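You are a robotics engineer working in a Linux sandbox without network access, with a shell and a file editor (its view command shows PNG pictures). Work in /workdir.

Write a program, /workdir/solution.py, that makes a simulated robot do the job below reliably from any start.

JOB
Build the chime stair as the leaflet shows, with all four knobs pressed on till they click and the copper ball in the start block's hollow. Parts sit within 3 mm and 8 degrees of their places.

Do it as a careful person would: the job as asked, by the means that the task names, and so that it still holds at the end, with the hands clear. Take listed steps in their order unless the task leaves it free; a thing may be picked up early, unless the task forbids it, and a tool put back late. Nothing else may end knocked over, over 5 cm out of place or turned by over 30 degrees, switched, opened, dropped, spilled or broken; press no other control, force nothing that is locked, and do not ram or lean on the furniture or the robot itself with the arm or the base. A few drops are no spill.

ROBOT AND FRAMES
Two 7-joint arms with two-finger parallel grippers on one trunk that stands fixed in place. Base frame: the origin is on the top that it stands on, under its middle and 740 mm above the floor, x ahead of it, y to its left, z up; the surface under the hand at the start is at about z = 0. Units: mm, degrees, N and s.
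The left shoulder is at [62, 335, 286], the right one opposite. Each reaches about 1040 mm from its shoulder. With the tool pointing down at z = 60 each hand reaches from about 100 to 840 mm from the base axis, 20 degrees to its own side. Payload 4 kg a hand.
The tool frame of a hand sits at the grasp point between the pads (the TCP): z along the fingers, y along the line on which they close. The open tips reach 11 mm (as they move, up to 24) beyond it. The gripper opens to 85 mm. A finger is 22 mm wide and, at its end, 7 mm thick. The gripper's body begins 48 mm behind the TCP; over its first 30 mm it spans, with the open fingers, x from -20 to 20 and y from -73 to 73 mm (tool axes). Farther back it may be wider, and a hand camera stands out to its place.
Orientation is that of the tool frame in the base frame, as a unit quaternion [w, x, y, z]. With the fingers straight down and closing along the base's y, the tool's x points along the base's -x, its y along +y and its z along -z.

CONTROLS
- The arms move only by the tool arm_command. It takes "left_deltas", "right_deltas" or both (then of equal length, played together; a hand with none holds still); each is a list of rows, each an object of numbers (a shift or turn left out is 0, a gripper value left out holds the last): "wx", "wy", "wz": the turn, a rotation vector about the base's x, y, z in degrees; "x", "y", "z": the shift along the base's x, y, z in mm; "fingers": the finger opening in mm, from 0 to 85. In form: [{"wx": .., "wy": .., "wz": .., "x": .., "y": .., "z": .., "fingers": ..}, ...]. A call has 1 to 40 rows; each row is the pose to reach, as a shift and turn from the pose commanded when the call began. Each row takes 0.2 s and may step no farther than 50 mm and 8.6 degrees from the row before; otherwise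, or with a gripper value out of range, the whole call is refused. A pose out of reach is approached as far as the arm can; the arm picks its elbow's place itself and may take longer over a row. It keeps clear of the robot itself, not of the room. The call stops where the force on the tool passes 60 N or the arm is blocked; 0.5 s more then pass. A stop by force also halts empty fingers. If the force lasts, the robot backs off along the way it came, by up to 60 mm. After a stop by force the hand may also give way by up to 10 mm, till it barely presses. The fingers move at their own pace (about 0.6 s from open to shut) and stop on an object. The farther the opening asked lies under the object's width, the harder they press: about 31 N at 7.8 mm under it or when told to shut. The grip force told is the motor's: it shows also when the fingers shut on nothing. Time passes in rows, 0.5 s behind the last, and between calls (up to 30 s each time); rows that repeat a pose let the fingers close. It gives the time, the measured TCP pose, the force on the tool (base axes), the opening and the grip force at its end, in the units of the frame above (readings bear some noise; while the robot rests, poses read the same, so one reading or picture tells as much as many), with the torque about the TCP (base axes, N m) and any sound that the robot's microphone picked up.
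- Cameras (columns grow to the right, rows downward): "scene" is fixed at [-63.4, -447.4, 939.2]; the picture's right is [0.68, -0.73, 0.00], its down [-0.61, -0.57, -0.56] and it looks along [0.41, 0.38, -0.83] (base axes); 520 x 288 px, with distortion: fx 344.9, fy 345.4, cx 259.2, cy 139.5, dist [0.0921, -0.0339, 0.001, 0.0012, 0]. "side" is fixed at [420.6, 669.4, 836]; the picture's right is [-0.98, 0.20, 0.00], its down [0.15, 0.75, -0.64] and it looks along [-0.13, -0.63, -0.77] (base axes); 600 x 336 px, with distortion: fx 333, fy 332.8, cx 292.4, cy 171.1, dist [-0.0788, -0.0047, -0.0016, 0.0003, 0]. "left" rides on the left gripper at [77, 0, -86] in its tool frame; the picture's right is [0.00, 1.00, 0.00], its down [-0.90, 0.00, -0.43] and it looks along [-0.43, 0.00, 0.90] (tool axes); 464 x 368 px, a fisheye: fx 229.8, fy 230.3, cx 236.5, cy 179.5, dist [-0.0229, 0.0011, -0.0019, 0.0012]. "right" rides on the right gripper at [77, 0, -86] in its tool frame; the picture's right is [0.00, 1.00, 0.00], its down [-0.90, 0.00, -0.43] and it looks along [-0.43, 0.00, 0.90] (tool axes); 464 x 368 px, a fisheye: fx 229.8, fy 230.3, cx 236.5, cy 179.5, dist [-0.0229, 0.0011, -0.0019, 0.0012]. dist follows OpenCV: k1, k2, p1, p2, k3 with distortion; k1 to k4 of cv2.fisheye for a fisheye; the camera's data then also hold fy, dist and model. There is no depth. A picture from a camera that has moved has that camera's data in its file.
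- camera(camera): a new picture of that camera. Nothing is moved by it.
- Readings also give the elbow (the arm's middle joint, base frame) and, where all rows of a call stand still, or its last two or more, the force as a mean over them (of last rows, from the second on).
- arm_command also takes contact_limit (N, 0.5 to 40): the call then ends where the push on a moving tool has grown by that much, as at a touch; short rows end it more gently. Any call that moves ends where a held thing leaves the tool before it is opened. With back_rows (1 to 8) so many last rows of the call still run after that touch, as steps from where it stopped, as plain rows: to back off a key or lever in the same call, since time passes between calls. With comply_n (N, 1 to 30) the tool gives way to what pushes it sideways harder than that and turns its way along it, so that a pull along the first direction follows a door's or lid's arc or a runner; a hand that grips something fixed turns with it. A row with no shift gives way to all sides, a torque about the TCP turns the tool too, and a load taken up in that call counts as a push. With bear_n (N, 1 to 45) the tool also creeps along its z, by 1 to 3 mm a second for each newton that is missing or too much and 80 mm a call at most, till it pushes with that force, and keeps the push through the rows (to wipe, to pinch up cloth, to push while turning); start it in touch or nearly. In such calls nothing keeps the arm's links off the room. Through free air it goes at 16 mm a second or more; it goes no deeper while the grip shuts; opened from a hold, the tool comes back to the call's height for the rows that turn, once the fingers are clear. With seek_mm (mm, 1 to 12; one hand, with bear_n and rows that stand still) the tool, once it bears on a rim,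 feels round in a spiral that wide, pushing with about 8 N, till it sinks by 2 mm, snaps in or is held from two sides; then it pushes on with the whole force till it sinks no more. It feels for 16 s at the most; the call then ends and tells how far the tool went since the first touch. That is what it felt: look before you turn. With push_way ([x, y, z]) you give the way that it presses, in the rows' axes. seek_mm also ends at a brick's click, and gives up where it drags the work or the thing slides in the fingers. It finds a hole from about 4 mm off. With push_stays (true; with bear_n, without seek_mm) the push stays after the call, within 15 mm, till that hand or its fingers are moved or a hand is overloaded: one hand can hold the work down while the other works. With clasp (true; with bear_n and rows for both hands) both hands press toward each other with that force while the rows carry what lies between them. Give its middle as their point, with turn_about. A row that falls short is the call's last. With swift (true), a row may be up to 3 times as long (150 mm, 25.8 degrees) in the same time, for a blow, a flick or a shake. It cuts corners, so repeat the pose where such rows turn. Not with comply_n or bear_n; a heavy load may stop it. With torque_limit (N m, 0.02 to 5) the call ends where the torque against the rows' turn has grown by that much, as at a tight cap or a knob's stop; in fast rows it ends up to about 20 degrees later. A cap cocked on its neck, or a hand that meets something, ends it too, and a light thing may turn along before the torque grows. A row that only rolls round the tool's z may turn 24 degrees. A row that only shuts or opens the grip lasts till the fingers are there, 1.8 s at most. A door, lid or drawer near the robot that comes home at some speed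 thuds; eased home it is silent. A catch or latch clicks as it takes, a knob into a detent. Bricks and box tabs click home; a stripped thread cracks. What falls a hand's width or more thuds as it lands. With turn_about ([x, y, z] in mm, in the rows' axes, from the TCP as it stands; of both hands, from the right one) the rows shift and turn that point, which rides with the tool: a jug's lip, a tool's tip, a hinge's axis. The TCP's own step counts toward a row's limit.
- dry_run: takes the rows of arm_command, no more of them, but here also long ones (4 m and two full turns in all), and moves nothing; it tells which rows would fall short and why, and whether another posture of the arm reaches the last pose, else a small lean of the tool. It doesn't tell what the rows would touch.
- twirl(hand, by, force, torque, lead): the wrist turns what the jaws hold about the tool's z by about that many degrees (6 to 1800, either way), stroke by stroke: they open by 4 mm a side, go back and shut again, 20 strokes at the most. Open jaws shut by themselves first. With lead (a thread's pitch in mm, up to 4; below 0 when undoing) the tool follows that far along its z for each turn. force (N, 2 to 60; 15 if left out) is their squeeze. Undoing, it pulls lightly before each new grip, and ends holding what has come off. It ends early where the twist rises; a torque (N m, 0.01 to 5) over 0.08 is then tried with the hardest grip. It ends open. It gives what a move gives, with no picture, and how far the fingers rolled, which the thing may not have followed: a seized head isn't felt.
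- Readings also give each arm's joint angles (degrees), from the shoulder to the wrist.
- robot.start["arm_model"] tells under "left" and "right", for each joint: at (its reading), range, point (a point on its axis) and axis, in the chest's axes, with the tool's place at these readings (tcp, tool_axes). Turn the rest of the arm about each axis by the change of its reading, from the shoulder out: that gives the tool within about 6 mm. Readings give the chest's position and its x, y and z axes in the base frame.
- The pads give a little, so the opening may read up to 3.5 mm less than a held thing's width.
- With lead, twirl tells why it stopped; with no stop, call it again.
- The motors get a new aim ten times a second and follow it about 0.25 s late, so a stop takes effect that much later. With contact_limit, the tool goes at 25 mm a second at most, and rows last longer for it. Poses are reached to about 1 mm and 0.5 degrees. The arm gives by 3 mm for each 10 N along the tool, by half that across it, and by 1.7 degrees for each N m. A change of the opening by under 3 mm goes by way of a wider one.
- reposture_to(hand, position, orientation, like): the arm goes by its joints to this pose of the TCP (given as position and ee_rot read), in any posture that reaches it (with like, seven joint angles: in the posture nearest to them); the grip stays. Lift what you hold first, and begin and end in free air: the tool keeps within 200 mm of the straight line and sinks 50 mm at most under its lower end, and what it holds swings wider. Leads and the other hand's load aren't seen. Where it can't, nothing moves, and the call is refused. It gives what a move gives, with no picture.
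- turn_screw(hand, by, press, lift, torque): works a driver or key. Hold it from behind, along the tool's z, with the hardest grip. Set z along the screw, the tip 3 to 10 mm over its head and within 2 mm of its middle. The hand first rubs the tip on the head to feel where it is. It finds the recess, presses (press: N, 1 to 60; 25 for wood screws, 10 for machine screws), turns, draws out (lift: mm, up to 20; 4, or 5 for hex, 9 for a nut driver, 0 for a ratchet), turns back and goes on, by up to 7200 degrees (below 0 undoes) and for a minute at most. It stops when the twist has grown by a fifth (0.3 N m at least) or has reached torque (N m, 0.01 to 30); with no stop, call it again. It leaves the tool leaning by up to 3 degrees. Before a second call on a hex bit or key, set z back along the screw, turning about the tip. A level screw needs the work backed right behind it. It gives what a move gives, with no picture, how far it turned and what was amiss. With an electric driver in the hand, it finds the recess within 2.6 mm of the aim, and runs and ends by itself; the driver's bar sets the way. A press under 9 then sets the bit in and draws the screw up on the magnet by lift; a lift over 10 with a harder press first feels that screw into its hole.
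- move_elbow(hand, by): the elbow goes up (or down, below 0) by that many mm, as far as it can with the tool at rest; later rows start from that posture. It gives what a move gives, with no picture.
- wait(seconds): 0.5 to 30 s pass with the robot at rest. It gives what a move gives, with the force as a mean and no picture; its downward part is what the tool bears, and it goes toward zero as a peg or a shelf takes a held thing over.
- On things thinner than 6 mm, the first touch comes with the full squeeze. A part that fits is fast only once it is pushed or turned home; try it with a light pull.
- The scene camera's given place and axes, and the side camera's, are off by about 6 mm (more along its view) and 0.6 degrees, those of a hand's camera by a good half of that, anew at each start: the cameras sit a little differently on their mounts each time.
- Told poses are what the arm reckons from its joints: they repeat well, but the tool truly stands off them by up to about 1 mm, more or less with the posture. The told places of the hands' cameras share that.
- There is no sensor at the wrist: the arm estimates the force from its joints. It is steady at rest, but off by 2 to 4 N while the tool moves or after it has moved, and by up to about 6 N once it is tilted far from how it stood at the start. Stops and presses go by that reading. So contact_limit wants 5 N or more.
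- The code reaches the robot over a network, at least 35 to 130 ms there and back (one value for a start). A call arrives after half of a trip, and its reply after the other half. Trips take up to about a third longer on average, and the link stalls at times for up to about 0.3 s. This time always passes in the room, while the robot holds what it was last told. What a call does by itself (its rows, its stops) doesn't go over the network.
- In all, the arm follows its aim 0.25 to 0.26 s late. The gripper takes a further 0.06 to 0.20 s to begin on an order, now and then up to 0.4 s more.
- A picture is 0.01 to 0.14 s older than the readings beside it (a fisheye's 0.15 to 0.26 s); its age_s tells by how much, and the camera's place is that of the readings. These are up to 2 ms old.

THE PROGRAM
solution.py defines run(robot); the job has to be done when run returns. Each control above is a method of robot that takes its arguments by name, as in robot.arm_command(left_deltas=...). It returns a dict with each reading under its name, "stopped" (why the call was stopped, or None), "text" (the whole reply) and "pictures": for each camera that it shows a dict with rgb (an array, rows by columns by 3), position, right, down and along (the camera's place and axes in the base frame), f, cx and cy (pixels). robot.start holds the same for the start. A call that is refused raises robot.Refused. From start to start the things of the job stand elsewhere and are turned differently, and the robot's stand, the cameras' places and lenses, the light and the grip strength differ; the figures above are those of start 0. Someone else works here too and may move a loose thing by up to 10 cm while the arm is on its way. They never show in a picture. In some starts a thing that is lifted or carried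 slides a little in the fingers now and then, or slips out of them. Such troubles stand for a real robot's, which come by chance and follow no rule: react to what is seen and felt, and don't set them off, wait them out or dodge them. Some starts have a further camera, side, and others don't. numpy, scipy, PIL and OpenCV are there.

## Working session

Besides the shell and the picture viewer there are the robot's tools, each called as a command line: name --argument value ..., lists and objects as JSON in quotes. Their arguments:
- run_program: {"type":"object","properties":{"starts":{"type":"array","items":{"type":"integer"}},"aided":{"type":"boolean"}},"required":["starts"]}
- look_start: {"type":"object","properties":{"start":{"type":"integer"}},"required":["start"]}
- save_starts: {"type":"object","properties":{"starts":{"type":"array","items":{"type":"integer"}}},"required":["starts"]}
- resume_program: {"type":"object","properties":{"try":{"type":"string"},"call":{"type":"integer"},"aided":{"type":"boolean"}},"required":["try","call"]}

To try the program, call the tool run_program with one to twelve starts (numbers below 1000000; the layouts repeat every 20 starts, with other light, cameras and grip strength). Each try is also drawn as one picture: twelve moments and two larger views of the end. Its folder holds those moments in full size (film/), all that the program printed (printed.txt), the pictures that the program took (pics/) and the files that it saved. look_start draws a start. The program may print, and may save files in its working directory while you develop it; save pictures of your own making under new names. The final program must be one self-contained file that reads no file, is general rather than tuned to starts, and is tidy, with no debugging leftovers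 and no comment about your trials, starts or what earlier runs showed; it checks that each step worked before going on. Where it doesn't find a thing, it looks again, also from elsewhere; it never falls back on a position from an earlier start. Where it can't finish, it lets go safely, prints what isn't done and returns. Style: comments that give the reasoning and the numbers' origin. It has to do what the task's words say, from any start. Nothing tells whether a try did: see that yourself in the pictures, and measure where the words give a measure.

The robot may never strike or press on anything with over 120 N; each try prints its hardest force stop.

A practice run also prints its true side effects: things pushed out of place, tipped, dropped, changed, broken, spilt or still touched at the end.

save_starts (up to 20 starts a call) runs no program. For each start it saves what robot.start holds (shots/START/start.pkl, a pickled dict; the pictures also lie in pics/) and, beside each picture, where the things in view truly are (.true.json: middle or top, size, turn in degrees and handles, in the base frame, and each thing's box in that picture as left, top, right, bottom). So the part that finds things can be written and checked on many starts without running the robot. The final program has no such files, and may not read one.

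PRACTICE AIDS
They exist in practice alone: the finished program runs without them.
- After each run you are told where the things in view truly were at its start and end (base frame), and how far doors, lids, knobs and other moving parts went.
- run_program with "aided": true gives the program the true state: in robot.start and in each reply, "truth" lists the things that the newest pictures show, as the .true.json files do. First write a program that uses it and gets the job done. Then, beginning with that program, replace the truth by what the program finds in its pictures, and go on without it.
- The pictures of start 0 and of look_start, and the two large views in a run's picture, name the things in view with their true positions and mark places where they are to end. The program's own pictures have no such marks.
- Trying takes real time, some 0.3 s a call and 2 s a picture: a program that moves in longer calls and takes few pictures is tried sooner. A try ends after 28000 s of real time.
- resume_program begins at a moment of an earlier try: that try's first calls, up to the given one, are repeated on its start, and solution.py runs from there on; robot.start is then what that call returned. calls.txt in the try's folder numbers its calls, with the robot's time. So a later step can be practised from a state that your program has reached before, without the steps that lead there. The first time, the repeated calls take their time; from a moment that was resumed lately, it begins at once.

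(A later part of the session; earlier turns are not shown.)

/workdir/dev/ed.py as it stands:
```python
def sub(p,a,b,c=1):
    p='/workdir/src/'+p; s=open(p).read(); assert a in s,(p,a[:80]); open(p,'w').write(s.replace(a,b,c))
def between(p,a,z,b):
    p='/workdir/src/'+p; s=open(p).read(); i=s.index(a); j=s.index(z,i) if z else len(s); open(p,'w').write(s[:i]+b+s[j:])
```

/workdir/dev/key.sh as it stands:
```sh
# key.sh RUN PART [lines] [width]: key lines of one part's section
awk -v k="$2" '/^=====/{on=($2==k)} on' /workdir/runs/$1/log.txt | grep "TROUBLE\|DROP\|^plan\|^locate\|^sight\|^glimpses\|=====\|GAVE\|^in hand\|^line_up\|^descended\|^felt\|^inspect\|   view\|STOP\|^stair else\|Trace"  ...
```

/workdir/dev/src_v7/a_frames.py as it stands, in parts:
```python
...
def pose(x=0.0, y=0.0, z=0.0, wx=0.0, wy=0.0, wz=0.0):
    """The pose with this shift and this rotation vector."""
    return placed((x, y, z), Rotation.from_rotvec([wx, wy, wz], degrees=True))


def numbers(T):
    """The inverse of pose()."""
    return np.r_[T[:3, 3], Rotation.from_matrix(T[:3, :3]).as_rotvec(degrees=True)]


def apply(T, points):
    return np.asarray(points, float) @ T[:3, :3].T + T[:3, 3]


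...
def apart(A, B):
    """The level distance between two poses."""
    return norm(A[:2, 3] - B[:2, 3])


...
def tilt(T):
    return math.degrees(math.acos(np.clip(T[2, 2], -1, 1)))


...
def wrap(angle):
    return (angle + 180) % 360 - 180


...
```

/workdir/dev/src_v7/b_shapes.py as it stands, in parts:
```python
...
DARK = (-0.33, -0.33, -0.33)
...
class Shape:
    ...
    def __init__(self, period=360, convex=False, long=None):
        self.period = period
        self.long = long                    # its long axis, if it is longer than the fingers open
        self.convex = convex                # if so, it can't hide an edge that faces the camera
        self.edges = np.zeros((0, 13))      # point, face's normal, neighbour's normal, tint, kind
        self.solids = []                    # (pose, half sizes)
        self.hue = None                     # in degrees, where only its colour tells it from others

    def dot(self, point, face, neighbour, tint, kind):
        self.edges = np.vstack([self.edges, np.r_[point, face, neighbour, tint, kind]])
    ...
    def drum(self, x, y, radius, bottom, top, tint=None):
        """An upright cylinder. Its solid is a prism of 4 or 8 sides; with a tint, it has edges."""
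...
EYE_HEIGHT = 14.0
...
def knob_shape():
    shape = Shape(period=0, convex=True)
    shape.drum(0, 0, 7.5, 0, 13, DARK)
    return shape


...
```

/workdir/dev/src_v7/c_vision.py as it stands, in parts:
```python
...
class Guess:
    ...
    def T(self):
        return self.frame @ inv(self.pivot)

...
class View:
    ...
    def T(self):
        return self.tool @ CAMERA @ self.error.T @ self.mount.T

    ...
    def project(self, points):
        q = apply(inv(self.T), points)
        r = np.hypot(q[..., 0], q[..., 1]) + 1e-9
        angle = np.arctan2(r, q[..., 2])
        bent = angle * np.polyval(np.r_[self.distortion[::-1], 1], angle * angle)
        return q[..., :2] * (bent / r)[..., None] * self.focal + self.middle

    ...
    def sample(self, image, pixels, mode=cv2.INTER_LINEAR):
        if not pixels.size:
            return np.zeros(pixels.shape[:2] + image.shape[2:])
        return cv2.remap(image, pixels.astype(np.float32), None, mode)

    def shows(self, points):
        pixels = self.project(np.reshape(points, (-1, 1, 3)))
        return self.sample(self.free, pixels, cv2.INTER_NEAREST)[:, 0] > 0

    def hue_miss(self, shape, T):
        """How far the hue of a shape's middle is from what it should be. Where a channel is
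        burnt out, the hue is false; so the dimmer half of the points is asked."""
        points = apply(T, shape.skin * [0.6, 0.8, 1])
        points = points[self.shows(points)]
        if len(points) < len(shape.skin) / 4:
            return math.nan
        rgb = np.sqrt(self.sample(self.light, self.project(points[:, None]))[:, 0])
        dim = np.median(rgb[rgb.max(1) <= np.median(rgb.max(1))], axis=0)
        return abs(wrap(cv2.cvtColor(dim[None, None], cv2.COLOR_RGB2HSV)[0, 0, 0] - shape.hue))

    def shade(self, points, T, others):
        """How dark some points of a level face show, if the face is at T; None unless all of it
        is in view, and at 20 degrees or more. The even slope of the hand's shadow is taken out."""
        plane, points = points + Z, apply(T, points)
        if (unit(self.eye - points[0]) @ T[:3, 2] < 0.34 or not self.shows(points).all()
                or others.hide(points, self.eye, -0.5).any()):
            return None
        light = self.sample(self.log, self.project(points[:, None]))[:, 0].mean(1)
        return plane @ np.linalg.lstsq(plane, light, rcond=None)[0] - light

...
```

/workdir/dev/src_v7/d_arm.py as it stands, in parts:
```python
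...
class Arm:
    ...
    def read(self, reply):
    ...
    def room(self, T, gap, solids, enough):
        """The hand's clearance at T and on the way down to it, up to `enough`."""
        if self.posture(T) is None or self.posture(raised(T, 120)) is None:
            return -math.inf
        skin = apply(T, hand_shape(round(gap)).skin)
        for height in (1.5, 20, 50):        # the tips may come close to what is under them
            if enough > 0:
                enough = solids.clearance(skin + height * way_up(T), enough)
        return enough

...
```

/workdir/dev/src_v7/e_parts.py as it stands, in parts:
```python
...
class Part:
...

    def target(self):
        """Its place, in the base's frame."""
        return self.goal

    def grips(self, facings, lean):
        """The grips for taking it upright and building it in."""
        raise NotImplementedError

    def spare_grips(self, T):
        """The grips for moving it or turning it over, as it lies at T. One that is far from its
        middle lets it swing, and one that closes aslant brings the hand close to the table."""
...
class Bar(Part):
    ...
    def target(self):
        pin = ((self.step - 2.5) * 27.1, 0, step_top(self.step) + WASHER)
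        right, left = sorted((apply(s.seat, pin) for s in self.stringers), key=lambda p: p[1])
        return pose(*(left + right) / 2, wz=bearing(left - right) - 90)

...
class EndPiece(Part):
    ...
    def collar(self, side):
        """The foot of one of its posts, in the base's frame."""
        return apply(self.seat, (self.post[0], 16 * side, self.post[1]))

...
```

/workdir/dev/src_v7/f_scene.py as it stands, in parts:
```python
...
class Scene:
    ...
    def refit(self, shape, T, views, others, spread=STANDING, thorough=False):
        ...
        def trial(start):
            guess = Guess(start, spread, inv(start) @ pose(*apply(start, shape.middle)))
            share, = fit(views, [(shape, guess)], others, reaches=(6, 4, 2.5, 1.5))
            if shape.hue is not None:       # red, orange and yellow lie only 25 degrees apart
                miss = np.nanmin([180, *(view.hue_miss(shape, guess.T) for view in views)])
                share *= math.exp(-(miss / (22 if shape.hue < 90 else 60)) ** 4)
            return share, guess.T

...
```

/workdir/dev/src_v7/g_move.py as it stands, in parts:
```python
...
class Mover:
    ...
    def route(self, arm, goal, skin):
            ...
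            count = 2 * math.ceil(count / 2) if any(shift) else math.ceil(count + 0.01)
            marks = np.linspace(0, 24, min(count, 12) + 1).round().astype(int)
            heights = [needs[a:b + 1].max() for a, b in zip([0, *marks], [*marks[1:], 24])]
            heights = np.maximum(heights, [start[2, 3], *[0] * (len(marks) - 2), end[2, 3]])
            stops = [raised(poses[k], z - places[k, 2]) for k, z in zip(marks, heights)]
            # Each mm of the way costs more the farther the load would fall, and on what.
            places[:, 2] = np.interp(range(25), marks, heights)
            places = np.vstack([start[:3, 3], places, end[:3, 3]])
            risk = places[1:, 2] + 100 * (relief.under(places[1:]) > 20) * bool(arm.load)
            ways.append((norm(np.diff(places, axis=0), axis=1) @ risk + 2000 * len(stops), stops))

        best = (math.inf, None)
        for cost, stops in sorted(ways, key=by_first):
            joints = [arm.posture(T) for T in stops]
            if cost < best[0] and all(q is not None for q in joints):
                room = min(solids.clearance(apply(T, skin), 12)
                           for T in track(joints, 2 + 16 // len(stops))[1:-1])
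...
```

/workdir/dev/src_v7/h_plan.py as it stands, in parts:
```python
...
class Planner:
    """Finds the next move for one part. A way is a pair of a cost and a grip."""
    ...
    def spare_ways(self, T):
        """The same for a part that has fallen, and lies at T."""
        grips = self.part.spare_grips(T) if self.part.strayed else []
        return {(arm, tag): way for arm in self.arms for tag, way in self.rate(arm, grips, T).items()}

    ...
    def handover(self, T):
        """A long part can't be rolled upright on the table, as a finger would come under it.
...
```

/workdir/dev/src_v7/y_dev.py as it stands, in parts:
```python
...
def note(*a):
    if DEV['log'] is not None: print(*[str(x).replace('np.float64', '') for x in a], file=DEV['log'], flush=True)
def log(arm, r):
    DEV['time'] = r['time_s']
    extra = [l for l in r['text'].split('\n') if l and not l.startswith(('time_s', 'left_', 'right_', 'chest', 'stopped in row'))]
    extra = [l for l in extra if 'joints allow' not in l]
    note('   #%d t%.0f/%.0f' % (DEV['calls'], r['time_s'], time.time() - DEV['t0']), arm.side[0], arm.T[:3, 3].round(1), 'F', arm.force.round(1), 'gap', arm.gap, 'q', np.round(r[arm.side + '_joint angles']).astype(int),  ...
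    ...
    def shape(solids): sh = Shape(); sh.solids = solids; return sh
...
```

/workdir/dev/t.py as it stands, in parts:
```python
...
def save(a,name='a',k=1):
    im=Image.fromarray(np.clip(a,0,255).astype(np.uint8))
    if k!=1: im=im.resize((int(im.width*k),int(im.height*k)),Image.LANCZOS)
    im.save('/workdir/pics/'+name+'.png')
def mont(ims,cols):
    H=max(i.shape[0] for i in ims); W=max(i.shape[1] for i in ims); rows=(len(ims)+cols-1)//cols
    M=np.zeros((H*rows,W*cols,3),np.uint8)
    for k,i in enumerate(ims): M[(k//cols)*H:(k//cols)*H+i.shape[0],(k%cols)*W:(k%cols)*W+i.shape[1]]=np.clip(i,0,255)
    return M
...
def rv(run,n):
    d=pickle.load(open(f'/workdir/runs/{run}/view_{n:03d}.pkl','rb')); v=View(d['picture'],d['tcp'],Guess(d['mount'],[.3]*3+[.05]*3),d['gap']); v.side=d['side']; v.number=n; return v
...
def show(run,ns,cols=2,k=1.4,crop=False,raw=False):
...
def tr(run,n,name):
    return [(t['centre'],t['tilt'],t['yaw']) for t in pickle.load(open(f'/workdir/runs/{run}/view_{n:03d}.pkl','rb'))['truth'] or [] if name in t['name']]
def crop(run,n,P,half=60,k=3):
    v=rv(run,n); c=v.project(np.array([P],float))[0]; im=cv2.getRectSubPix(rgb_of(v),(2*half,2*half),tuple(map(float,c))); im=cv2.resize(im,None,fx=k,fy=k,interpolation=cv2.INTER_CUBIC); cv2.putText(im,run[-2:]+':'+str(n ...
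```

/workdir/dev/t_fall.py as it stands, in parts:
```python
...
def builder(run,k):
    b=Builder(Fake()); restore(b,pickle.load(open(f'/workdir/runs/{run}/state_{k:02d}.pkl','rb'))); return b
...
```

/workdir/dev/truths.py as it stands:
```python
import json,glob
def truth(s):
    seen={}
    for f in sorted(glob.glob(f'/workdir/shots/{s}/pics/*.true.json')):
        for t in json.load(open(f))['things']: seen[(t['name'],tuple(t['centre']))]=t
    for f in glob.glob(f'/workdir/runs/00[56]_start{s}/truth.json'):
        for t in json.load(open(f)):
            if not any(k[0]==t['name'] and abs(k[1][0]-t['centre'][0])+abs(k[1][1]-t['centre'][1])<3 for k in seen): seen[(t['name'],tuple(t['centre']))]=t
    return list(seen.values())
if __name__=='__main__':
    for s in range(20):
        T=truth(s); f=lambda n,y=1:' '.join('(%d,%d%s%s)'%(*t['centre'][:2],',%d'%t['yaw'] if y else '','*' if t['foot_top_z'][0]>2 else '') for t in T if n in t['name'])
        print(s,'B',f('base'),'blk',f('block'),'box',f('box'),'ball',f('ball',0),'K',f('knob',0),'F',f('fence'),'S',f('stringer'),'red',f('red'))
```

```bash
cd /workdir && bash dev/key.sh 015_start72 14 60 200 | grep -v "glimpses"; echo; bash dev/key.sh 015_start72 16 60 200 | grep -v "glimpses"
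```

```text
===== 14 knob call 741 t 1384.9
plan knob right 11.6 [9.72 3.53 31.18 169.07 29.72 -37.48] (4.5, 0, -25) [347.47 -87.53 0. 0. 0. -120.]
v119 sight knob 0.8 [-0.09 0.12 -0.04 0. 0.01 0.02] [162.43 -287. 0.03 0. 0.01 0.09]
v120 sight knob 0.8 [-0.29 -0.25 -0.24 0. 0. -0.08] [162.14 -287.25 -0.21 0. 0.01 0.]
TROUBLE knob the fingers have no room
plan knob left 12.5 [0.79 4.49 27.72 117.44 98.54 -37.03] (7.5, -7, -35) [287.47 -107.53 0. -0. 0. 90.]
v121 sight knob 0.8 [0.1 0.63 -0.07 -0. -0. -0.26] [162.25 -286.61 -0.28 0. 0.01 -0.26]
v122 sight knob 0.8 [-0.07 -1.2 -0.32 0.01 0. -0.37] [162.17 -287.82 -0.59 0.01 0.01 -0.63]
plan knob left 0.1 [0. -0. 25.8 15.69 -179.32 -0.] (7.5, 0, 0) None
v123 sight knob 0.8 [-0.18 1.2 -0.01 0. -0. 0.16] [286.5 -107.77 -0.01 0. -0. 90.16]
v124 sight knob 0.8 [0.22 0.28 -0.09 0.01 -0.01 0.28] [286.22 -107.55 -0.1 0.01 0. 90.44]
DROP 14 [311.81 -106.51 20.4 -0.72 -0.47 151.99]
TROUBLE knob dropped on purpose
v126 locate knob 0.93 [300.44 -111.21 7.51] 90 STD
v127 locate knob 0.97 [300.45 -111.24 7.48] 90 STD
plan knob left 18.5 [-18.96 0. 19.81 166.3 -0. 68.89] (3, 0, -45, -4) [567.47 -327.53 0. 0. 0. -90.]
v128 locate knob 0.95 [300.38 -110.86 7.36] 90 STD
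sight knob 1.0 [0.16 -0.07 -0.03 2.82 -0. -0.] [306.73 -109.47 7.33 120.79 13.01 -120.79]
v129 locate knob 0.96 [300.26 -110.61 7.53] 90 STD
sight knob 1.0 [-0.21 -0.4 0.06 -0.94 -0. 0.] [306.59 -109.09 7.54 120.26 13.95 -120.27]
 #835 t1639/2634 l [568.1 -308.4 31.6] F [0. -1.1 1.6] gap 14.4  STOP stopped in row 8 (left hand): LIMIT; the c 
plan knob right 0.6 [-0. -0. 25.8 127.08 127.48 0.] (7.5, 0, 0) None
v130 locate knob 0.85 [569.06 -326.86 6.47] 0 STD
sight knob 1.0 [-0.8 0.95 -0.07 -0.02 0.01 -0.] [569.05 -326.86 -0.07 -0.01 0.02 -90.]
v131 locate knob 0.94 [569.09 -326.75 6.31] 0 STD
sight knob 1.0 [-0.1 -0.05 -0.3 -0.01 0. -0.] [569. -326.76 -0.37 -0.01 0.02 -90.]
v132 line_up 0.63 load [-0.15 -0.16 -0.05 -0. 0. 0.] off [-0. 0.71 32.72 -0.32 0.12 0.15]
v133 line_up 0.58 load [-0.13 -0.11 -0.06 -0. 0. 0.] off [0.25 0.09 13.81 0.16 0.23 0.07]
descended [0.39 -0.09 0.11 0.28 -0.21 0.11]

===== 16 knob call 972 t 1979.0
plan knob right 0.3 [-0. 0. 25.8 177.28 31.19 0.] (7.5, 0, 0) None
v157 sight knob 0.05
TROUBLE knob it is not where it was
plan knob right 0.7 [0. 0. 25.8 138.05 -115.51 -0.] (7.5, 0, 0) None
v158 sight knob 0.8 [-0.2 -0.14 -0.02 0. 0. -0.06] [607.69 -253.25 -0.05 -0. 0. -0.22]
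v159 sight knob 0.72 [-0.19 0.01 -0.14 0.01 0. -0.24] [607.5 -253.23 -0.19 0. 0. -0.46]
DROP 16 [266.6 -42.18 84.31 -0.22 -0.03 176.08]
TROUBLE knob dropped on purpose
v161 locate knob 0.48 [292.82 -45.63 48.72] 8 ANY
v163 locate knob 0.8 [246.88 -74.01 6.55] 0 STD
plan knob left 43.8 [-0. -7. -12.8 0. 0. -90.] (0, 180, 0, 7) [347.47 -87.53 13. 0. 180. 0.]
v164 locate knob 0.74 [246.63 -73.94 6.43] 0 STD
sight knob 1.0 [0.28 0.16 0.19 -0.01 -0.01 0.] [246.59 -73.86 12.89 -0.24 180. 0.02]
v165 locate knob 0.61 [246.13 -72.25 6.72] 0 STD
sight knob 1.0 [0.46 1.51 -0.51 0.02 -0.01 -0.] [246.13 -72.35 13.39 -0.24 179.99 -0.01]
plan knob right 28.9 [-0. -10.06 -13.46 -35.18 -35.18 -84.92] (0, 180, -45, -7) [372.73 268.85 11.5 -87.75 -23.51 23.51]
v166 locate knob 0.85 [346.92 -88.71 6.49] 0 STD
sight knob 1.0 [0.38 -0.96 0.07 -0.01 0. -0.] [346.92 -88.64 12.93 0. -180. -0.01]
v167 locate knob 0.9 [347. -88.69 6.68] 0 STD
sight knob 1.0 [-0.08 -0.12 -0.3 0.01 0. 0.] [347. -88.75 13.23 0. -179.99 0.01]
 #1064 t2208/3570 r [379.7 257.5 28.8] F [1.3 0.1 2.5] gap 15.3  STOP stopped in row 12 (right hand): LIMIT; the 
plan knob left 27.5 [-0. -18.34 6.5 -90. 0. -0.] (6, 0, 0, 0) [366.6 209.22 11.5 -77.94 45. 0.]
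v168 locate knob 0.85 [368.33 274.38 11.42] 90 STD
sight knob 1.0 [-7.93 0.15 6.89 68.95 68.97 69.5] [362.7 271.08 11.35 -23.86 87.69 23.85]
TROUBLE knob it lies otherwise than it seemed
plan knob left 19.0 [-18.97 0. 19.8 166.29 -0. 68.9] (3, 0, -45, -4) [527.47 -87.53 0. 0. 0. -90.]
v169 locate knob 0.92 [368.18 274.31 11.56] 90 STD
sight knob 1.0 [-0.25 -6.49 6.36 -0.01 127.03 127.52] [371.47 268.71 11.6 -46.56 -80.99 -46.56]
TROUBLE knob it lies otherwise than it seemed
plan knob left 27.4 [18.34 -0. 6.5 -69.28 -69.28 69.28] (6, 0, 0, 0) [266.6 -219.52 11.5 93.45 0. 46.72]
v170 locate knob 0.96 [368.04 274.36 11.5] 90 STD
sight knob 1.0 [-0.1 -0.15 0.11 -0.3 -0. 0.] [371.29 268.73 11.5 -46.79 -80.9 -46.79]
v171 locate knob 0.93 [367.97 274.18 11.43] 90 STD
sight knob 1.0 [-0.14 -0.24 -0.12 -0.37 0. -0.] [371.14 268.51 11.36 -47.07 -80.79 -47.07]
 #1101 t2305/3737 l [284.1 -216.2 25.6] F [0.3 -0.3 3.8] gap 12.9  STOP stopped in row 14 (left hand): LIMIT; the 
plan knob right 18.3 [9.48 16.42 19.81 69.18 -119.82 28.65] (5, 180, -45, -4) [367.47 272.47 4. 0. 0. -120.]
v172 locate knob 0.78 [269.7 -224.95 11.41] 90 STD
sight knob 1.0 [-0.8 0.25 13.31 -89.71 155.38 -1.56] [272.81 -230.59 11.32 -89.94 53.13 89.94]
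TROUBLE knob it lies otherwise than it seemed
plan knob right 18.8 [-18.96 0. 19.81 166.3 -0. 68.88] (3, 0, -45, -4) [367.47 272.47 4. -0. 0. 120.]
v173 locate knob 0.88 [269.51 -224.84 11.21] 90 STD
sight knob 1.0 [0.16 0.22 13.11 0. -179.99 1.58] [266.28 -219.21 11.16 90.63 -52.47 90.63]
TROUBLE knob it lies otherwise than it seemed
plan knob right 19.4 [18.96 -0. 19.81 -0. -135. 0.] (3, 180, -45, -4) [367.47 272.47 4. 0. 0. -60.]
v174 locate knob 0.91 [269.52 -224.91 11.15] 90 STD
sight knob 1.0 [-0.07 0.07 13.05 0. 180. -0.56] [272.72 -230.56 11.1 -90.39 52.71 90.38]
TROUBLE knob it lies otherwise than it seemed
plan knob right 20.5 [-21.22 0. 16.47 159.66 -0. 83.12] (3, 0, -35, -4) [367.47 272.47 4. -0. 0. 120.]
v175 locate knob 0.94 [269.53 -224.96 11.13] 90 STD
sight knob 1.0 [0.03 0.03 12.92 -0. 180. -0.16] [266.33 -219.32 11.07 90.45 -52.64 90.45]
TROUBLE knob it lies otherwise than it seemed
plan knob right 20.5 [21.22 -0. 16.47 -0. -125. 0.] (3, 180, -35, -4) [367.47 272.47 4. 0. 0. -60.]
v176 locate knob 0.94 [269.64 -224.96 11.17] 90 STD
sight knob 1.0 [0.04 0.01 13.02 -0. 179.99 -1.5] [272.76 -230.65 11.11 -89.79 53.26 89.8]
TROUBLE knob it lies otherwise than it seemed
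plan knob right 25.5 [-21.22 0. 16.47 159.66 -0. 83.11] (3, 0, -35, -4) [367.47 272.47 4. -0. 0. 120.]
v177 locate knob 0.97 [269.75 -224.86 11.13] 90 STD
```

```bash
cd /workdir && awk '/view 163/{on=1} /view 178/{on=0} on' runs/015_start72/log.txt | grep "^flips\|view" | sed 's/np.float64//g' | awk '/view/{printf "v%s ",$2; next} {print}' | cut -c1-150; export OMP_NUM_THREADS=1; cat > /tmp/v.py <<'E'
exec(open('/workdir/dev/t.py').read())
run='015_start72'; ims=[]
for n,P in [(162,(247,-74,6)),(163,(247,-74,6)),(164,(247,-74,6)),(165,(247,-74,6)),(166,(347,-88,6)),(167,(347,-88,6)),(168,(368,274,11)),(169,(368,274,11)),(170,(368,274,11)),(171,(368,274,11)),(172,(269.5,-225,11)),(173,(269.5,-225,11)),(174,(269.5,-225,11)),(175,(269.5,-225,11)),(176,(269.5,-225,11)),(177,(269.5,-225,11))]:
    im=crop(run,n,P,22,4).astype(float); ims.append(255*(im/255)**.6)
    print(n,tr(run,n,'knob'))
save(mont(ims,8))
E
python3 /tmp/v.py
```

```text
v163 flips [((0.75), (-0.04), 0), ((0.75), (0.34), 180)]
v164 flips [((0.7), (-0.04), 0), ((0.7), (1.02), 180)]
v165 flips [((0.55), (-0.04), 0), ((0.55), (3.38), 180)]
v166 flips [((0.8), (-0.04), 0), ((0.8), (1.11), 180)]
v167 flips [((0.83), (-0.04), 0), ((0.83), (2.94), 180)]
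v168 flips [((0.8), (-0.03), 90), ((0.8), (-0.03), 90)]
v169 flips [((0.88), (-0.02), 90), ((0.88), (-0.04), 90)]
v170 flips [((0.91), (-0.04), 90), ((0.91), (-0.02), 90)]
v171 flips [((0.88), (-0.0), 90), ((0.88), (-0.04), 90)]
v172 flips [((0.72), (-0.01), 90), ((0.72), (0.11), 90)]
v173 flips [((0.83), (0.21), 90), ((0.83), (0.09), 90)]
v174 flips [((0.87), (0.18), 90), ((0.87), (0.23), 90)]
v175 flips [((0.89), (0.44), 90), ((0.89), (0.06), 90)]
v176 flips [((0.89), (0.16), 90), ((0.89), (0.23), 90)]
v177 flips [((0.92), (0.48), 90), ((0.92), (0.12), 90)]
162 [([238.0, -483.0, 7.0], 90, -8.0), ([423.0, 59.0, 122.0], 0, 49.0)]
163 [([238.0, -483.0, 7.0], 90, -8.0), ([423.0, 59.0, 122.0], 0, 49.0)]
164 [([238.0, -483.0, 7.0], 90, -8.0), ([423.0, 59.0, 122.0], 0, 49.0)]
165 [([238.0, -483.0, 7.0], 90, -8.0), ([423.0, 59.0, 122.0], 0, 49.0)]
166 [([238.0, -483.0, 7.0], 90, -8.0), ([423.0, 59.0, 122.0], 0, 49.0)]
167 [([238.0, -483.0, 7.0], 90, -8.0), ([423.0, 59.0, 122.0], 0, 49.0), ([429.0, 28.0, 122.0], 0, -103.0)]
168 [([238.0, -483.0, 7.0], 90, -8.0), ([423.0, 59.0, 122.0], 0, 49.0)]
169 [([238.0, -483.0, 7.0], 90, -8.0), ([423.0, 59.0, 122.0], 0, 49.0)]
170 [([238.0, -483.0, 7.0], 90, -8.0), ([423.0, 59.0, 122.0], 0, 49.0)]
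171 [([238.0, -483.0, 7.0], 90, -8.0), ([423.0, 59.0, 122.0], 0, 49.0), ([429.0, 28.0, 122.0], 0, -103.0)]
172 [([238.0, -483.0, 7.0], 90, -8.0), ([423.0, 59.0, 122.0], 0, 49.0)]
173 [([238.0, -483.0, 7.0], 90, -8.0), ([423.0, 59.0, 122.0], 0, 49.0), ([429.0, 28.0, 122.0], 0, -103.0)]
174 [([238.0, -483.0, 7.0], 90, -8.0), ([423.0, 59.0, 122.0], 0, 49.0)]
175 [([238.0, -483.0, 7.0], 90, -8.0), ([423.0, 59.0, 122.0], 0, 49.0), ([429.0, 28.0, 122.0], 0, -103.0)]
176 [([238.0, -483.0, 7.0], 90, -8.0), ([423.0, 59.0, 122.0], 0, 49.0)]
177 [([238.0, -483.0, 7.0], 90, -8.0), ([423.0, 59.0, 122.0], 0, 49.0), ([429.0, 28.0, 122.0], 0, -103.0)]
```

View /workdir/pics/a.png

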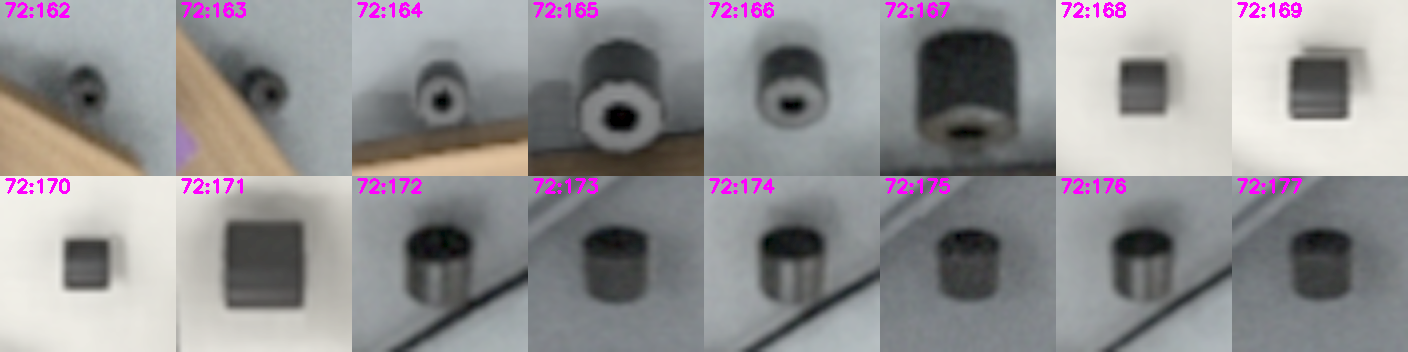

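```bash
cd /workdir && export OMP_NUM_THREADS=1; cat > /tmp/v.py <<'E'
exec(open('/workdir/dev/t.py').read())
import re
ims=[]
for f in sorted(glob.glob('/workdir/runs/01[45]*/log.txt')):
    run=f.split('/')[-2]; L=open(f).read().replace('np.float64','').split('\n')
    for i,l in enumerate(L):
        if l.startswith('   view'): n=int(l.split()[1])
        m=re.match(r'locate knob ([\d.]+) \[(.*?)\] (\d+)',l)
        if m and 70<int(m[3])<110 and L[i+1].startswith('flips'):
            P=[float(x) for x in m[2].split()]; ev=re.findall(r'\(([-\d.]+)\), \(([-\d.]+)\), (\d+)',L[i+1])
            if run.endswith('72') and n>167: continue
            im=crop(run,n,P,20,3).astype(float); im=(255*(im/255)**.55).astype(np.uint8); cv2.putText(im,' '.join(e[1] for e in ev),(2,114),0,.45,(255,255,0),1); ims.append(im)
print(len(ims)); save(mont(ims[:72],12))
E
python3 /tmp/v.py
```

```text
78
```

View /workdir/pics/a.png

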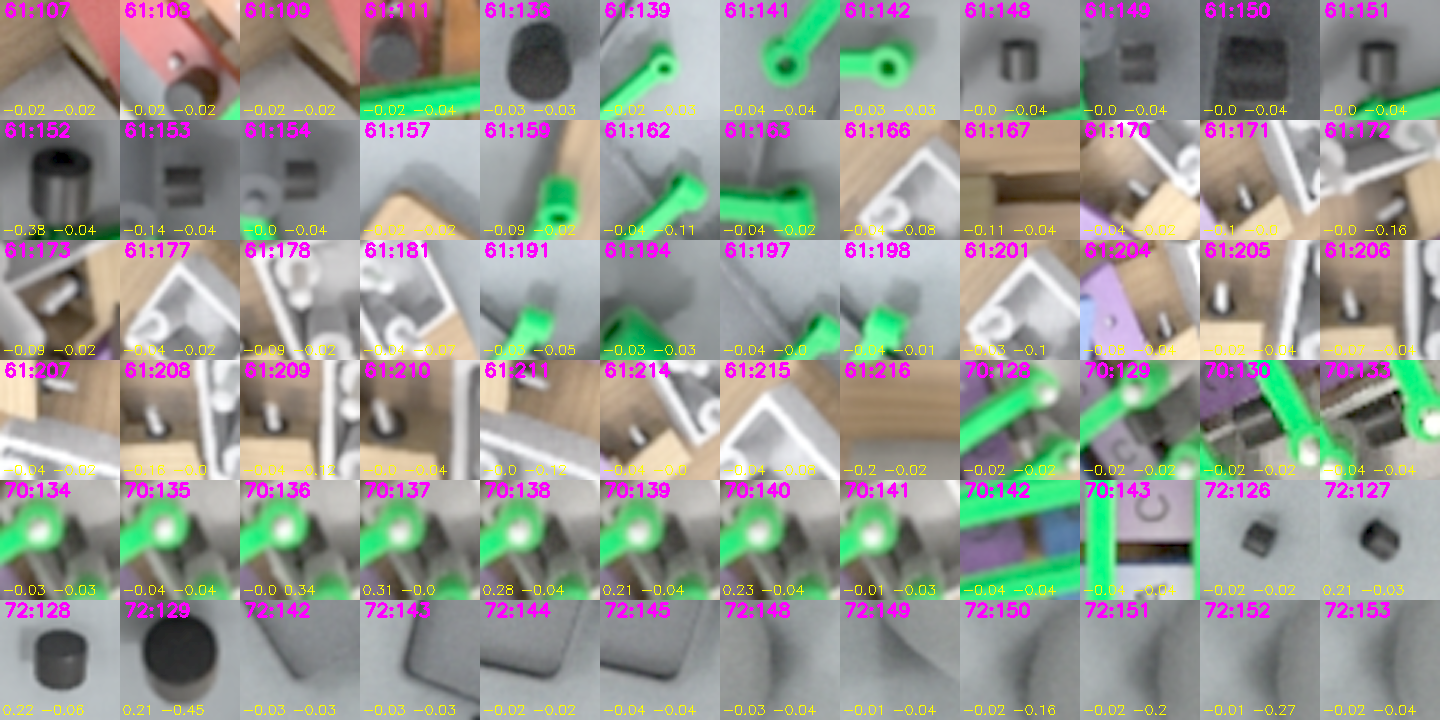

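```bash
cd /workdir && export OMP_NUM_THREADS=1; cat > /tmp/v.py <<'E'
exec(open('/workdir/dev/t.py').read())
import re
R=[]; K=knob_shape()
for f in sorted(glob.glob('/workdir/runs/01[345]*/log.txt')):
    run=f.split('/')[-2]; L=open(f).read().replace('np.float64','').split('\n')
    for i,l in enumerate(L):
        if l.startswith('   view'): n=int(l.split()[1])
        m=re.match(r'locate knob ([\d.]+) \[(.*?)\] (\d+)',l); P=None
        if m and float(m[1])>.5: P=np.array([float(x) for x in m[2].split()]); kind='loc'
        m=re.match(r'sight knob (0.[6-9]\d*) \[.*?\] \[(.*?)\]',l)
        if m: P=np.array([float(x) for x in m[2].split()][:3])+6.5*Z; kind='ok'
        if P is None: continue
        v=rv(run,n); g=np.mgrid[-4:5:2,-4:5:2,-4:5:2].reshape(3,-1).T; pts=P+g[norm(g,axis=1)<5]
        if not v.shows(pts).all(): continue
        lum=v.log.max(2); val=np.median(v.sample(lum,v.project(pts[:,None]))); ref=np.median(lum[v.free>0])
        R.append((math.exp(val-ref),math.exp(val)-8,math.exp(ref)-8,kind,run,n,P))
pickle.dump(R,open('/tmp/R.pkl','wb'))
a=np.array([r[0] for r in R if r[3]=='ok']); print('ok',len(a),np.percentile(a,[0,10,50,90,97,100])); a=np.array([r[1] for r in R if r[3]=='ok']); print('abs',np.percentile(a,[0,10,50,90,97,100]))
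S=sorted([r for r in R if r[0]>.42],key=by_first); S=S[::max(1,len(S)//72+1)] if len(S)>72 else S; print(len(R),len(S)); ims=[]
for r in S:
    im=crop(r[4],r[5],r[6],20,3); cv2.putText(im,'%.2f %d %s'%(r[0],r[1],r[3]),(2,114),0,.45,(255,255,0),1); ims.append(im)
save(mont(ims,12))
E
python3 /tmp/v.py
```

```text
ok 151 [0.15 0.22 0.31 0.48 0.61 0.88]
abs [ 9.44 20.65 33.35 57.89 72.93 95.34]
342 54
```

View /workdir/pics/a.png

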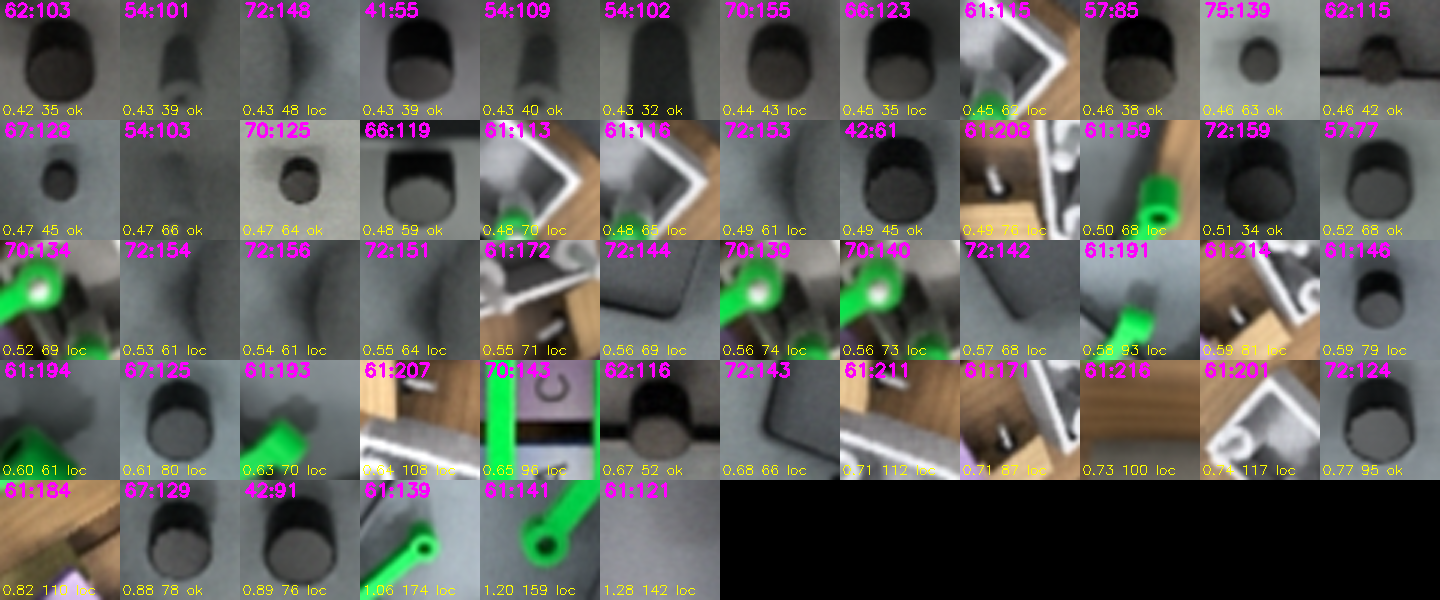

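```bash
cd /workdir && export OMP_NUM_THREADS=1; sed -i 's/g=np.mgrid\[-4:5:2,-4:5:2,-4:5:2\].reshape(3,-1).T; pts=P+g\[norm(g,axis=1)<5\]/pts=P+(K.skin-K.middle)*.8/; s/val=np.median(v.sample(lum,v.project(pts\[:,None\])))/val=np.percentile(v.sample(lum,v.project(pts[:,None])),15)/; s/if r\[0\]>.42/if .27<r[0]<.6/' /tmp/v.py; python3 /tmp/v.py
```

```text
ok 151 [0.11 0.14 0.23 0.32 0.38 0.44]
abs [ 3.88  7.93 22.08 36.03 40.03 62.49]
342 54
```

View /workdir/pics/a.png

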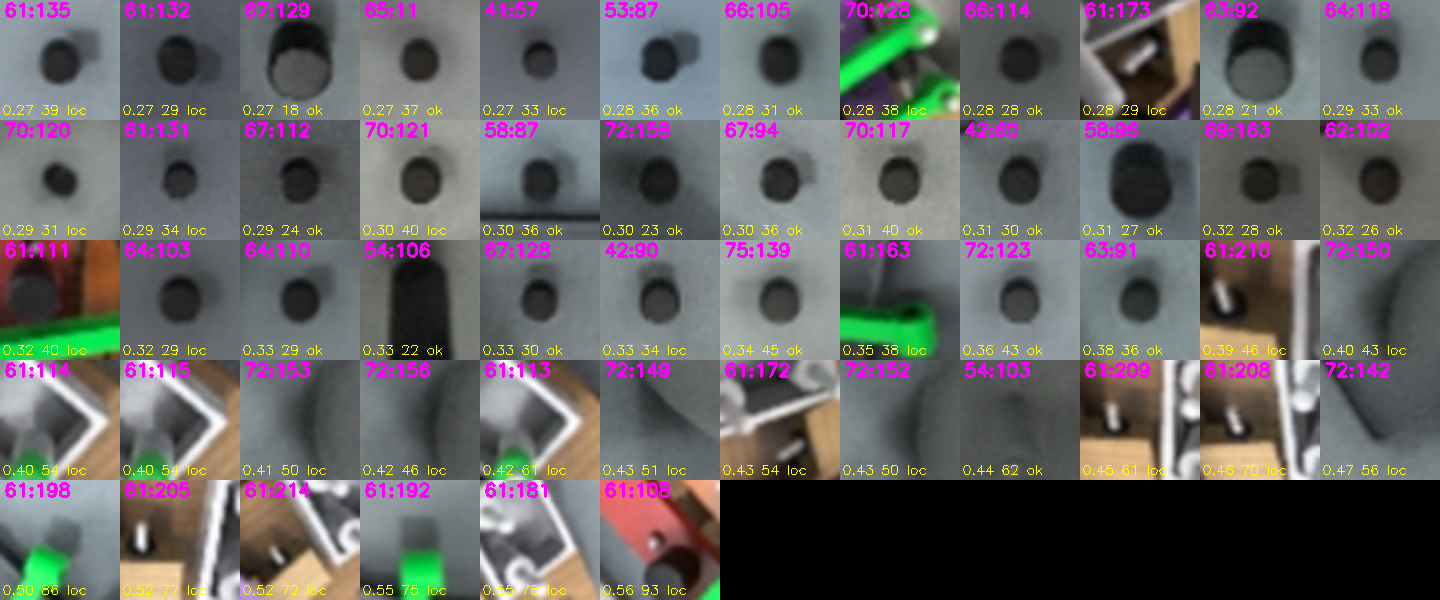

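```bash
cd /workdir && export OMP_NUM_THREADS=1; cat dev/t_fall.py | head -12 | cut -c1-260; cat > /tmp/v.py <<'E'
import sys; sys.argv=['x']
exec(open('/workdir/dev/t_fall.py').read().split('cases=')[0])
b=builder('015_start73',1); sc=b.scene; p=sc.parts[1]; print(numbers(sc.base),[numbers(T) for _,T in sc.trays])
for P in ([203.81,155.05,6.97,89.45,-11.76,-11.93],[246.24,153.2,8.38,89.66,-9.68,-9.55]):
    p.T=p.last_seen=pose(*P); p.strayed=p.sure=True; pl=Planner(b,p)
    print('puts',[(a.side,t,round(c,1)) for (a,t),(c,g) in pl.puts.items()])
    W=pl.spare_ways(p.T); print('spare',len(W),[(a.side,t,round(c,1)) for (a,t),(c,g) in sorted(W.items(),key=lambda e:e[1][0])[:12]])
    print(pl.handover(p.T)[:2])
show('015_start73',[40,43,44,49],cols=2,k=1.3,raw=True)
E
python3 /tmp/v.py
```

```text
exec(open('/workdir/dev/t.py').read())
from drops import drops
class Fake:
    def __init__(s): s.start=pickle.load(open('/workdir/shots/0/start.pkl','rb'))
def builder(run,k):
    b=Builder(Fake()); restore(b,pickle.load(open(f'/workdir/runs/{run}/state_{k:02d}.pkl','rb'))); return b
cases=[(d['run'],0,d['k'],d['views'],d['truth']) for d in drops()]
cases+=[('011_start23',8,8,[61,62],None),('011_start30',8,8,[57,58],None),('011_start25',12,12,[80,79],None),('011_start28',2,2,[24,25],None),('011_start23',6,6,[44,45],None)]
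if __name__=='__main__':
  ims=[]; DEV['offline']=True
  if 'v' in sys.argv: DEV['log']=sys.stdout
  for i,(run,st,k,ns,t) in enumerate(cases):
[230.85  18.65   0.     0.     0.     0.86] [array([347.1 , 312.02,   0.  ,   0.  ,   0.  , -86.1 ]), array([ 366.2 , -309.65,    0.  ,    0.  ,    0.  ,   89.82])]
puts [('left', (0, 0), np.float64(0.3)), ('left', (180, 0), np.float64(1.6)), ('left', (0, -15), np.float64(2.0)), ('left', (180, -15), np.float64(3.2)), ('left', (0, 15), np.float64(2.5)), ('left', (180, 15), np.float64(4.1)), ('right', (0, 0), np.float64(0.4)), ('right', (180, 0), np.float64(1.5)), ('right', (0, -15), np.float64(2.1)), ('right', (180, -15), np.float64(3.2)), ('right', (0, 15), np.float64(2.4)), ('right', (180, 15), np.float64(3.5))]
spare 0 []
(inf, None)
puts [('left', (0, 0), np.float64(0.3)), ('left', (180, 0), np.float64(1.6)), ('left', (0, -15), np.float64(2.0)), ('left', (180, -15), np.float64(3.2)), ('left', (0, 15), np.float64(2.5)), ('left', (180, 15), np.float64(4.1)), ('right', (0, 0), np.float64(0.4)), ('right', (180, 0), np.float64(1.5)), ('right', (0, -15), np.float64(2.1)), ('right', (180, -15), np.float64(3.2)), ('right', (0, 15), np.float64(2.4)), ('right', (180, 15), np.float64(3.5))]
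spare 0 []
(inf, None)
```

View /workdir/pics/a.png

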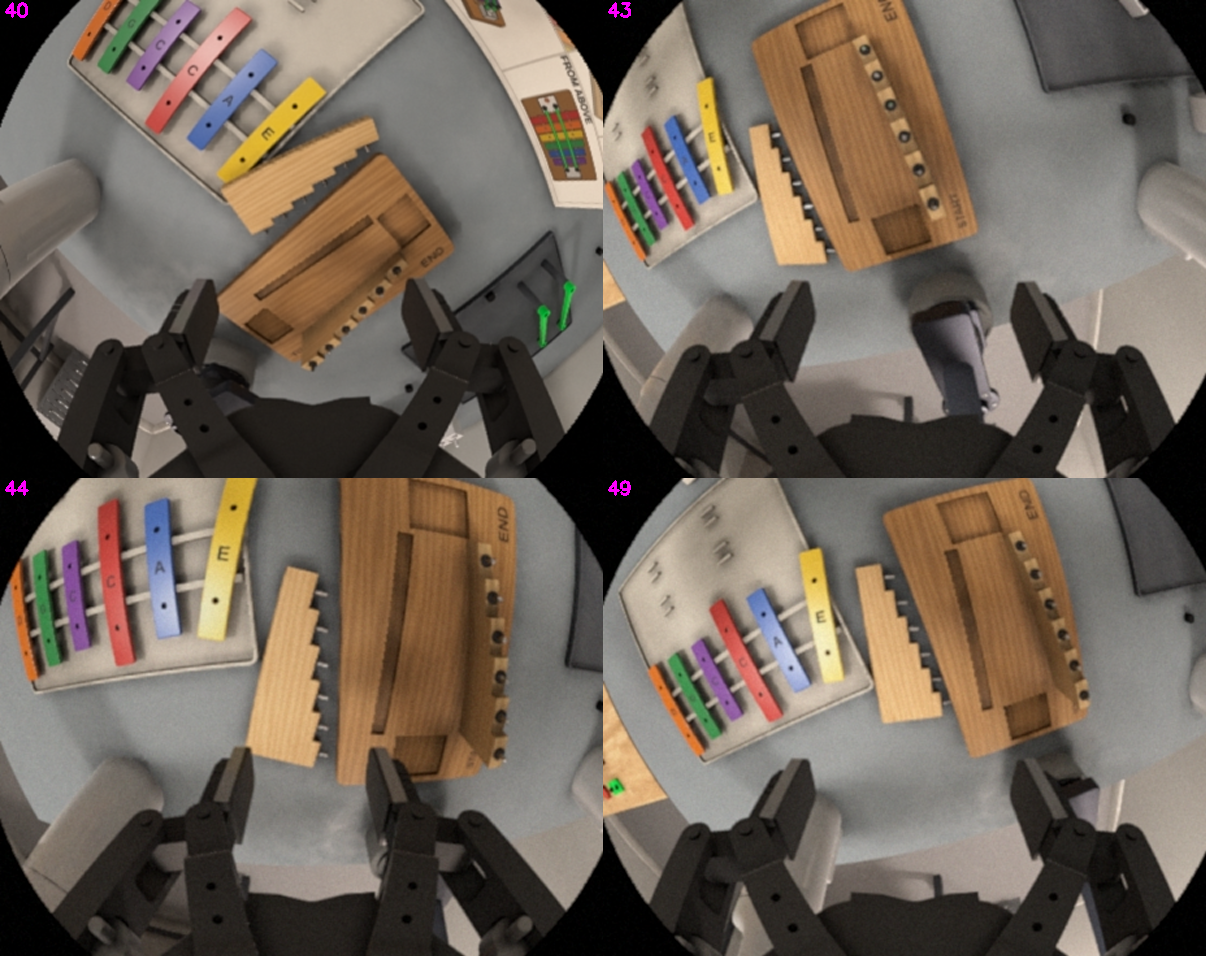

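```bash
cd /workdir && export OMP_NUM_THREADS=1 OPENBLAS_NUM_THREADS=1 && python3 - <<'E'
exec(open('dev/ed.py').read())
# finer sampling of the way up for a leaning hand
sub('d_arm.py','''        for height in (1.5, 20, 50):        # the tips may come close to what is under them
''','''        # The tips may come close to what is under them. A leaning hand may be under a bar's end.
        for height in (1.5, 20, 50) if tilt(T) > 160 else (1.5, *range(10, 80, 10)):
''')
# colour test
between('c_vision.py','    def hue_miss(','    def shade(','''    def colour_match(self, shape, T):
        """How well a shape's middle has the colour it should, from 0 to 1. Glare falsifies a
        colour, so the dimmer points are asked."""
        points = apply(T, shape.middle + 0.7 * (shape.skin - shape.middle))
        points = points[self.shows(points)]
        if len(points) < len(shape.skin) / 4:
            return 0.0
        rgb = np.sqrt(self.sample(self.light, self.project(points[:, None]))[:, 0] * 255)
        value = rgb.max(1)
        if shape.black:         # a knob's side has under 0.4 of the picture's usual brightness
            usual = math.exp(np.median(self.log.max(2)[self.free > 0]))
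            return math.exp(-((np.percentile(value, 15) + 8) / usual / 0.53) ** 6)
        dim = np.median(rgb[value <= np.median(value)], axis=0)
        miss = wrap(cv2.cvtColor(dim[None, None], cv2.COLOR_RGB2HSV)[0, 0, 0] - shape.hue)
        # Red, orange and yellow lie only 25 degrees apart.
        return math.exp(-(miss / (22 if shape.hue < 90 else 60)) ** 4)

''')
sub('f_scene.py','''            if shape.hue is not None:       # red, orange and yellow lie only 25 degrees apart
                miss = np.nanmin([180, *(view.hue_miss(shape, guess.T) for view in views)])
                share *= math.exp(-(miss / (22 if shape.hue < 90 else 60)) ** 4)
''','''            if shape.black or shape.hue is not None:
                share *= max(view.colour_match(shape, guess.T) for view in views)
''')
sub('b_shapes.py','''        self.hue = None                     # in degrees, where only its colour tells it from others
''','''        self.hue = None                     # in degrees, where only its colour tells it from others
        self.black = False                  # if so, that tells it from a shadow
''')
sub('b_shapes.py','''    shape.drum(0, 0, 7.5, 0, 13, DARK)
''','''    shape.drum(0, 0, 7.5, 0, 13, DARK)
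    shape.black = True
''')
sub('e_parts.py','''    def target(self):
        return pose(*self.piece.collar(self.side) + EYE_HEIGHT * Z)
''','''    def target(self):
        return pose(*self.piece.collar(self.side) + EYE_HEIGHT * Z)

    def evidence(self, T, views, others):
        """On its side, its ends are in the shade and the hole hardly shows. A wrong guess comes
        out as soon as it stands, so the first one is kept."""
        if self.T is not None and abs(T[2, 2]) < 0.7 and abs(self.T[2, 2]) < 0.7:
            return T[:3, 2] @ self.T[:3, 2]
        return super().evidence(T, views, others)
''')
sub('g_move.py','risk = places[1:, 2] + 100 * (relief','risk = places[1:, 2] + 600 * (relief')
E
(timeout 500 python3 dev/t_loc.py knob,ball > /tmp/new1.txt 2>&1 & timeout 500 python3 dev/t_stock.py 014_start54 014_start55 014_start57 015_start72 015_start70 > /tmp/s2.txt 2>&1; wait); cat /tmp/new1.txt /tmp/s2.txt | cut -c1-200
```

```text
6 61 knob v106 ([357, 61, 94], 0) rank 22/0.00: | ok 2.0/0/0 | ok 0.8/0/0 | ok 1.2/0/0 | ok 1.2/0/0 16s
7 61 knob v128 ([523, -274, 7], 0) rank 30/0.00: | LOST 2s
8 64 ball v64 ([122, -89, 6], 88) rank 0/0.75: | ok 1.1/0/0 | ok 1.1/0/0 | ok 1.0/0/0 3s
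11 64 knob v101 ([335, -394, 11], 0) rank 1/0.71: | ok 1.2/0/0 | ok 1.3/0/0 9s
12 64 knob v104 ([355, -393, 11], 0) rank 0/0.70: | ok 1.2/0/0 | ok 1.1/0/0 | ok 1.2/0/0 11s
28 67 knob v96 ([456, -70, 29], 0) rank 1/0.58: | ok 1.2/0/0 | ok 1.2/0/0 | ok 1.1/0/0 | ok 1.0/0/0 18s
29 67 knob v108 ([347, -137, 7], 0) rank 0/0.74: | ok 0.9/0/0 4s
30 67 knob v114 ([425, -182, 7], 0) rank 0/0.71: | ok 1.0/0/0 | ok 1.0/0/0 | ok 1.1/0/0 14s
43 70 knob v119 ([480, 172, 7], 0) rank 0/0.76: | ok 0.7/0/0 | ok 0.4/0/0 | ok 0.6/0/0 14s
44 70 knob v127 ([332, -243, 11], 0) rank None/0.00: 3s
48 72 knob v125 ([247, -477, 7], 0) rank None/0.00: 3s
49 72 knob v130 ([242, -492, 7], 0) rank None/0.00: 0s
64 75 knob v141 ([178, 6, 7], 0) rank 0/0.74: | ok 0.4/0/0 | ok 0.6/0/0 | ok 0.7/0/0 14s
65 75 knob v149 ([303, -332, 11], 0) rank None/0.00: 2s
014_start54 ['MISS start block', 'MISS knob'] low: ['ball 0.65', 'fence 0.60', 'fence 0.57'] trays 2 91s
014_start55 ['WRONG knob 0.91 [ 166. -250.] d158', 'WRONG knob 0.89 [ 365. -476.] d159'] low: ['stringer 0.64', 'stringer 0.60'] trays 2 83s
014_start57 [] low: [] trays 2 84s
015_start72 ['WRONG knob 0.92 [ 162. -287.] d208', 'WRONG knob 0.51 [ 608. -253.] d173'] low: [] trays 2 87s
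015_start70 ['WRONG knob 0.87 [ 299. -332.] d95'] low: [] trays 2 87s
```

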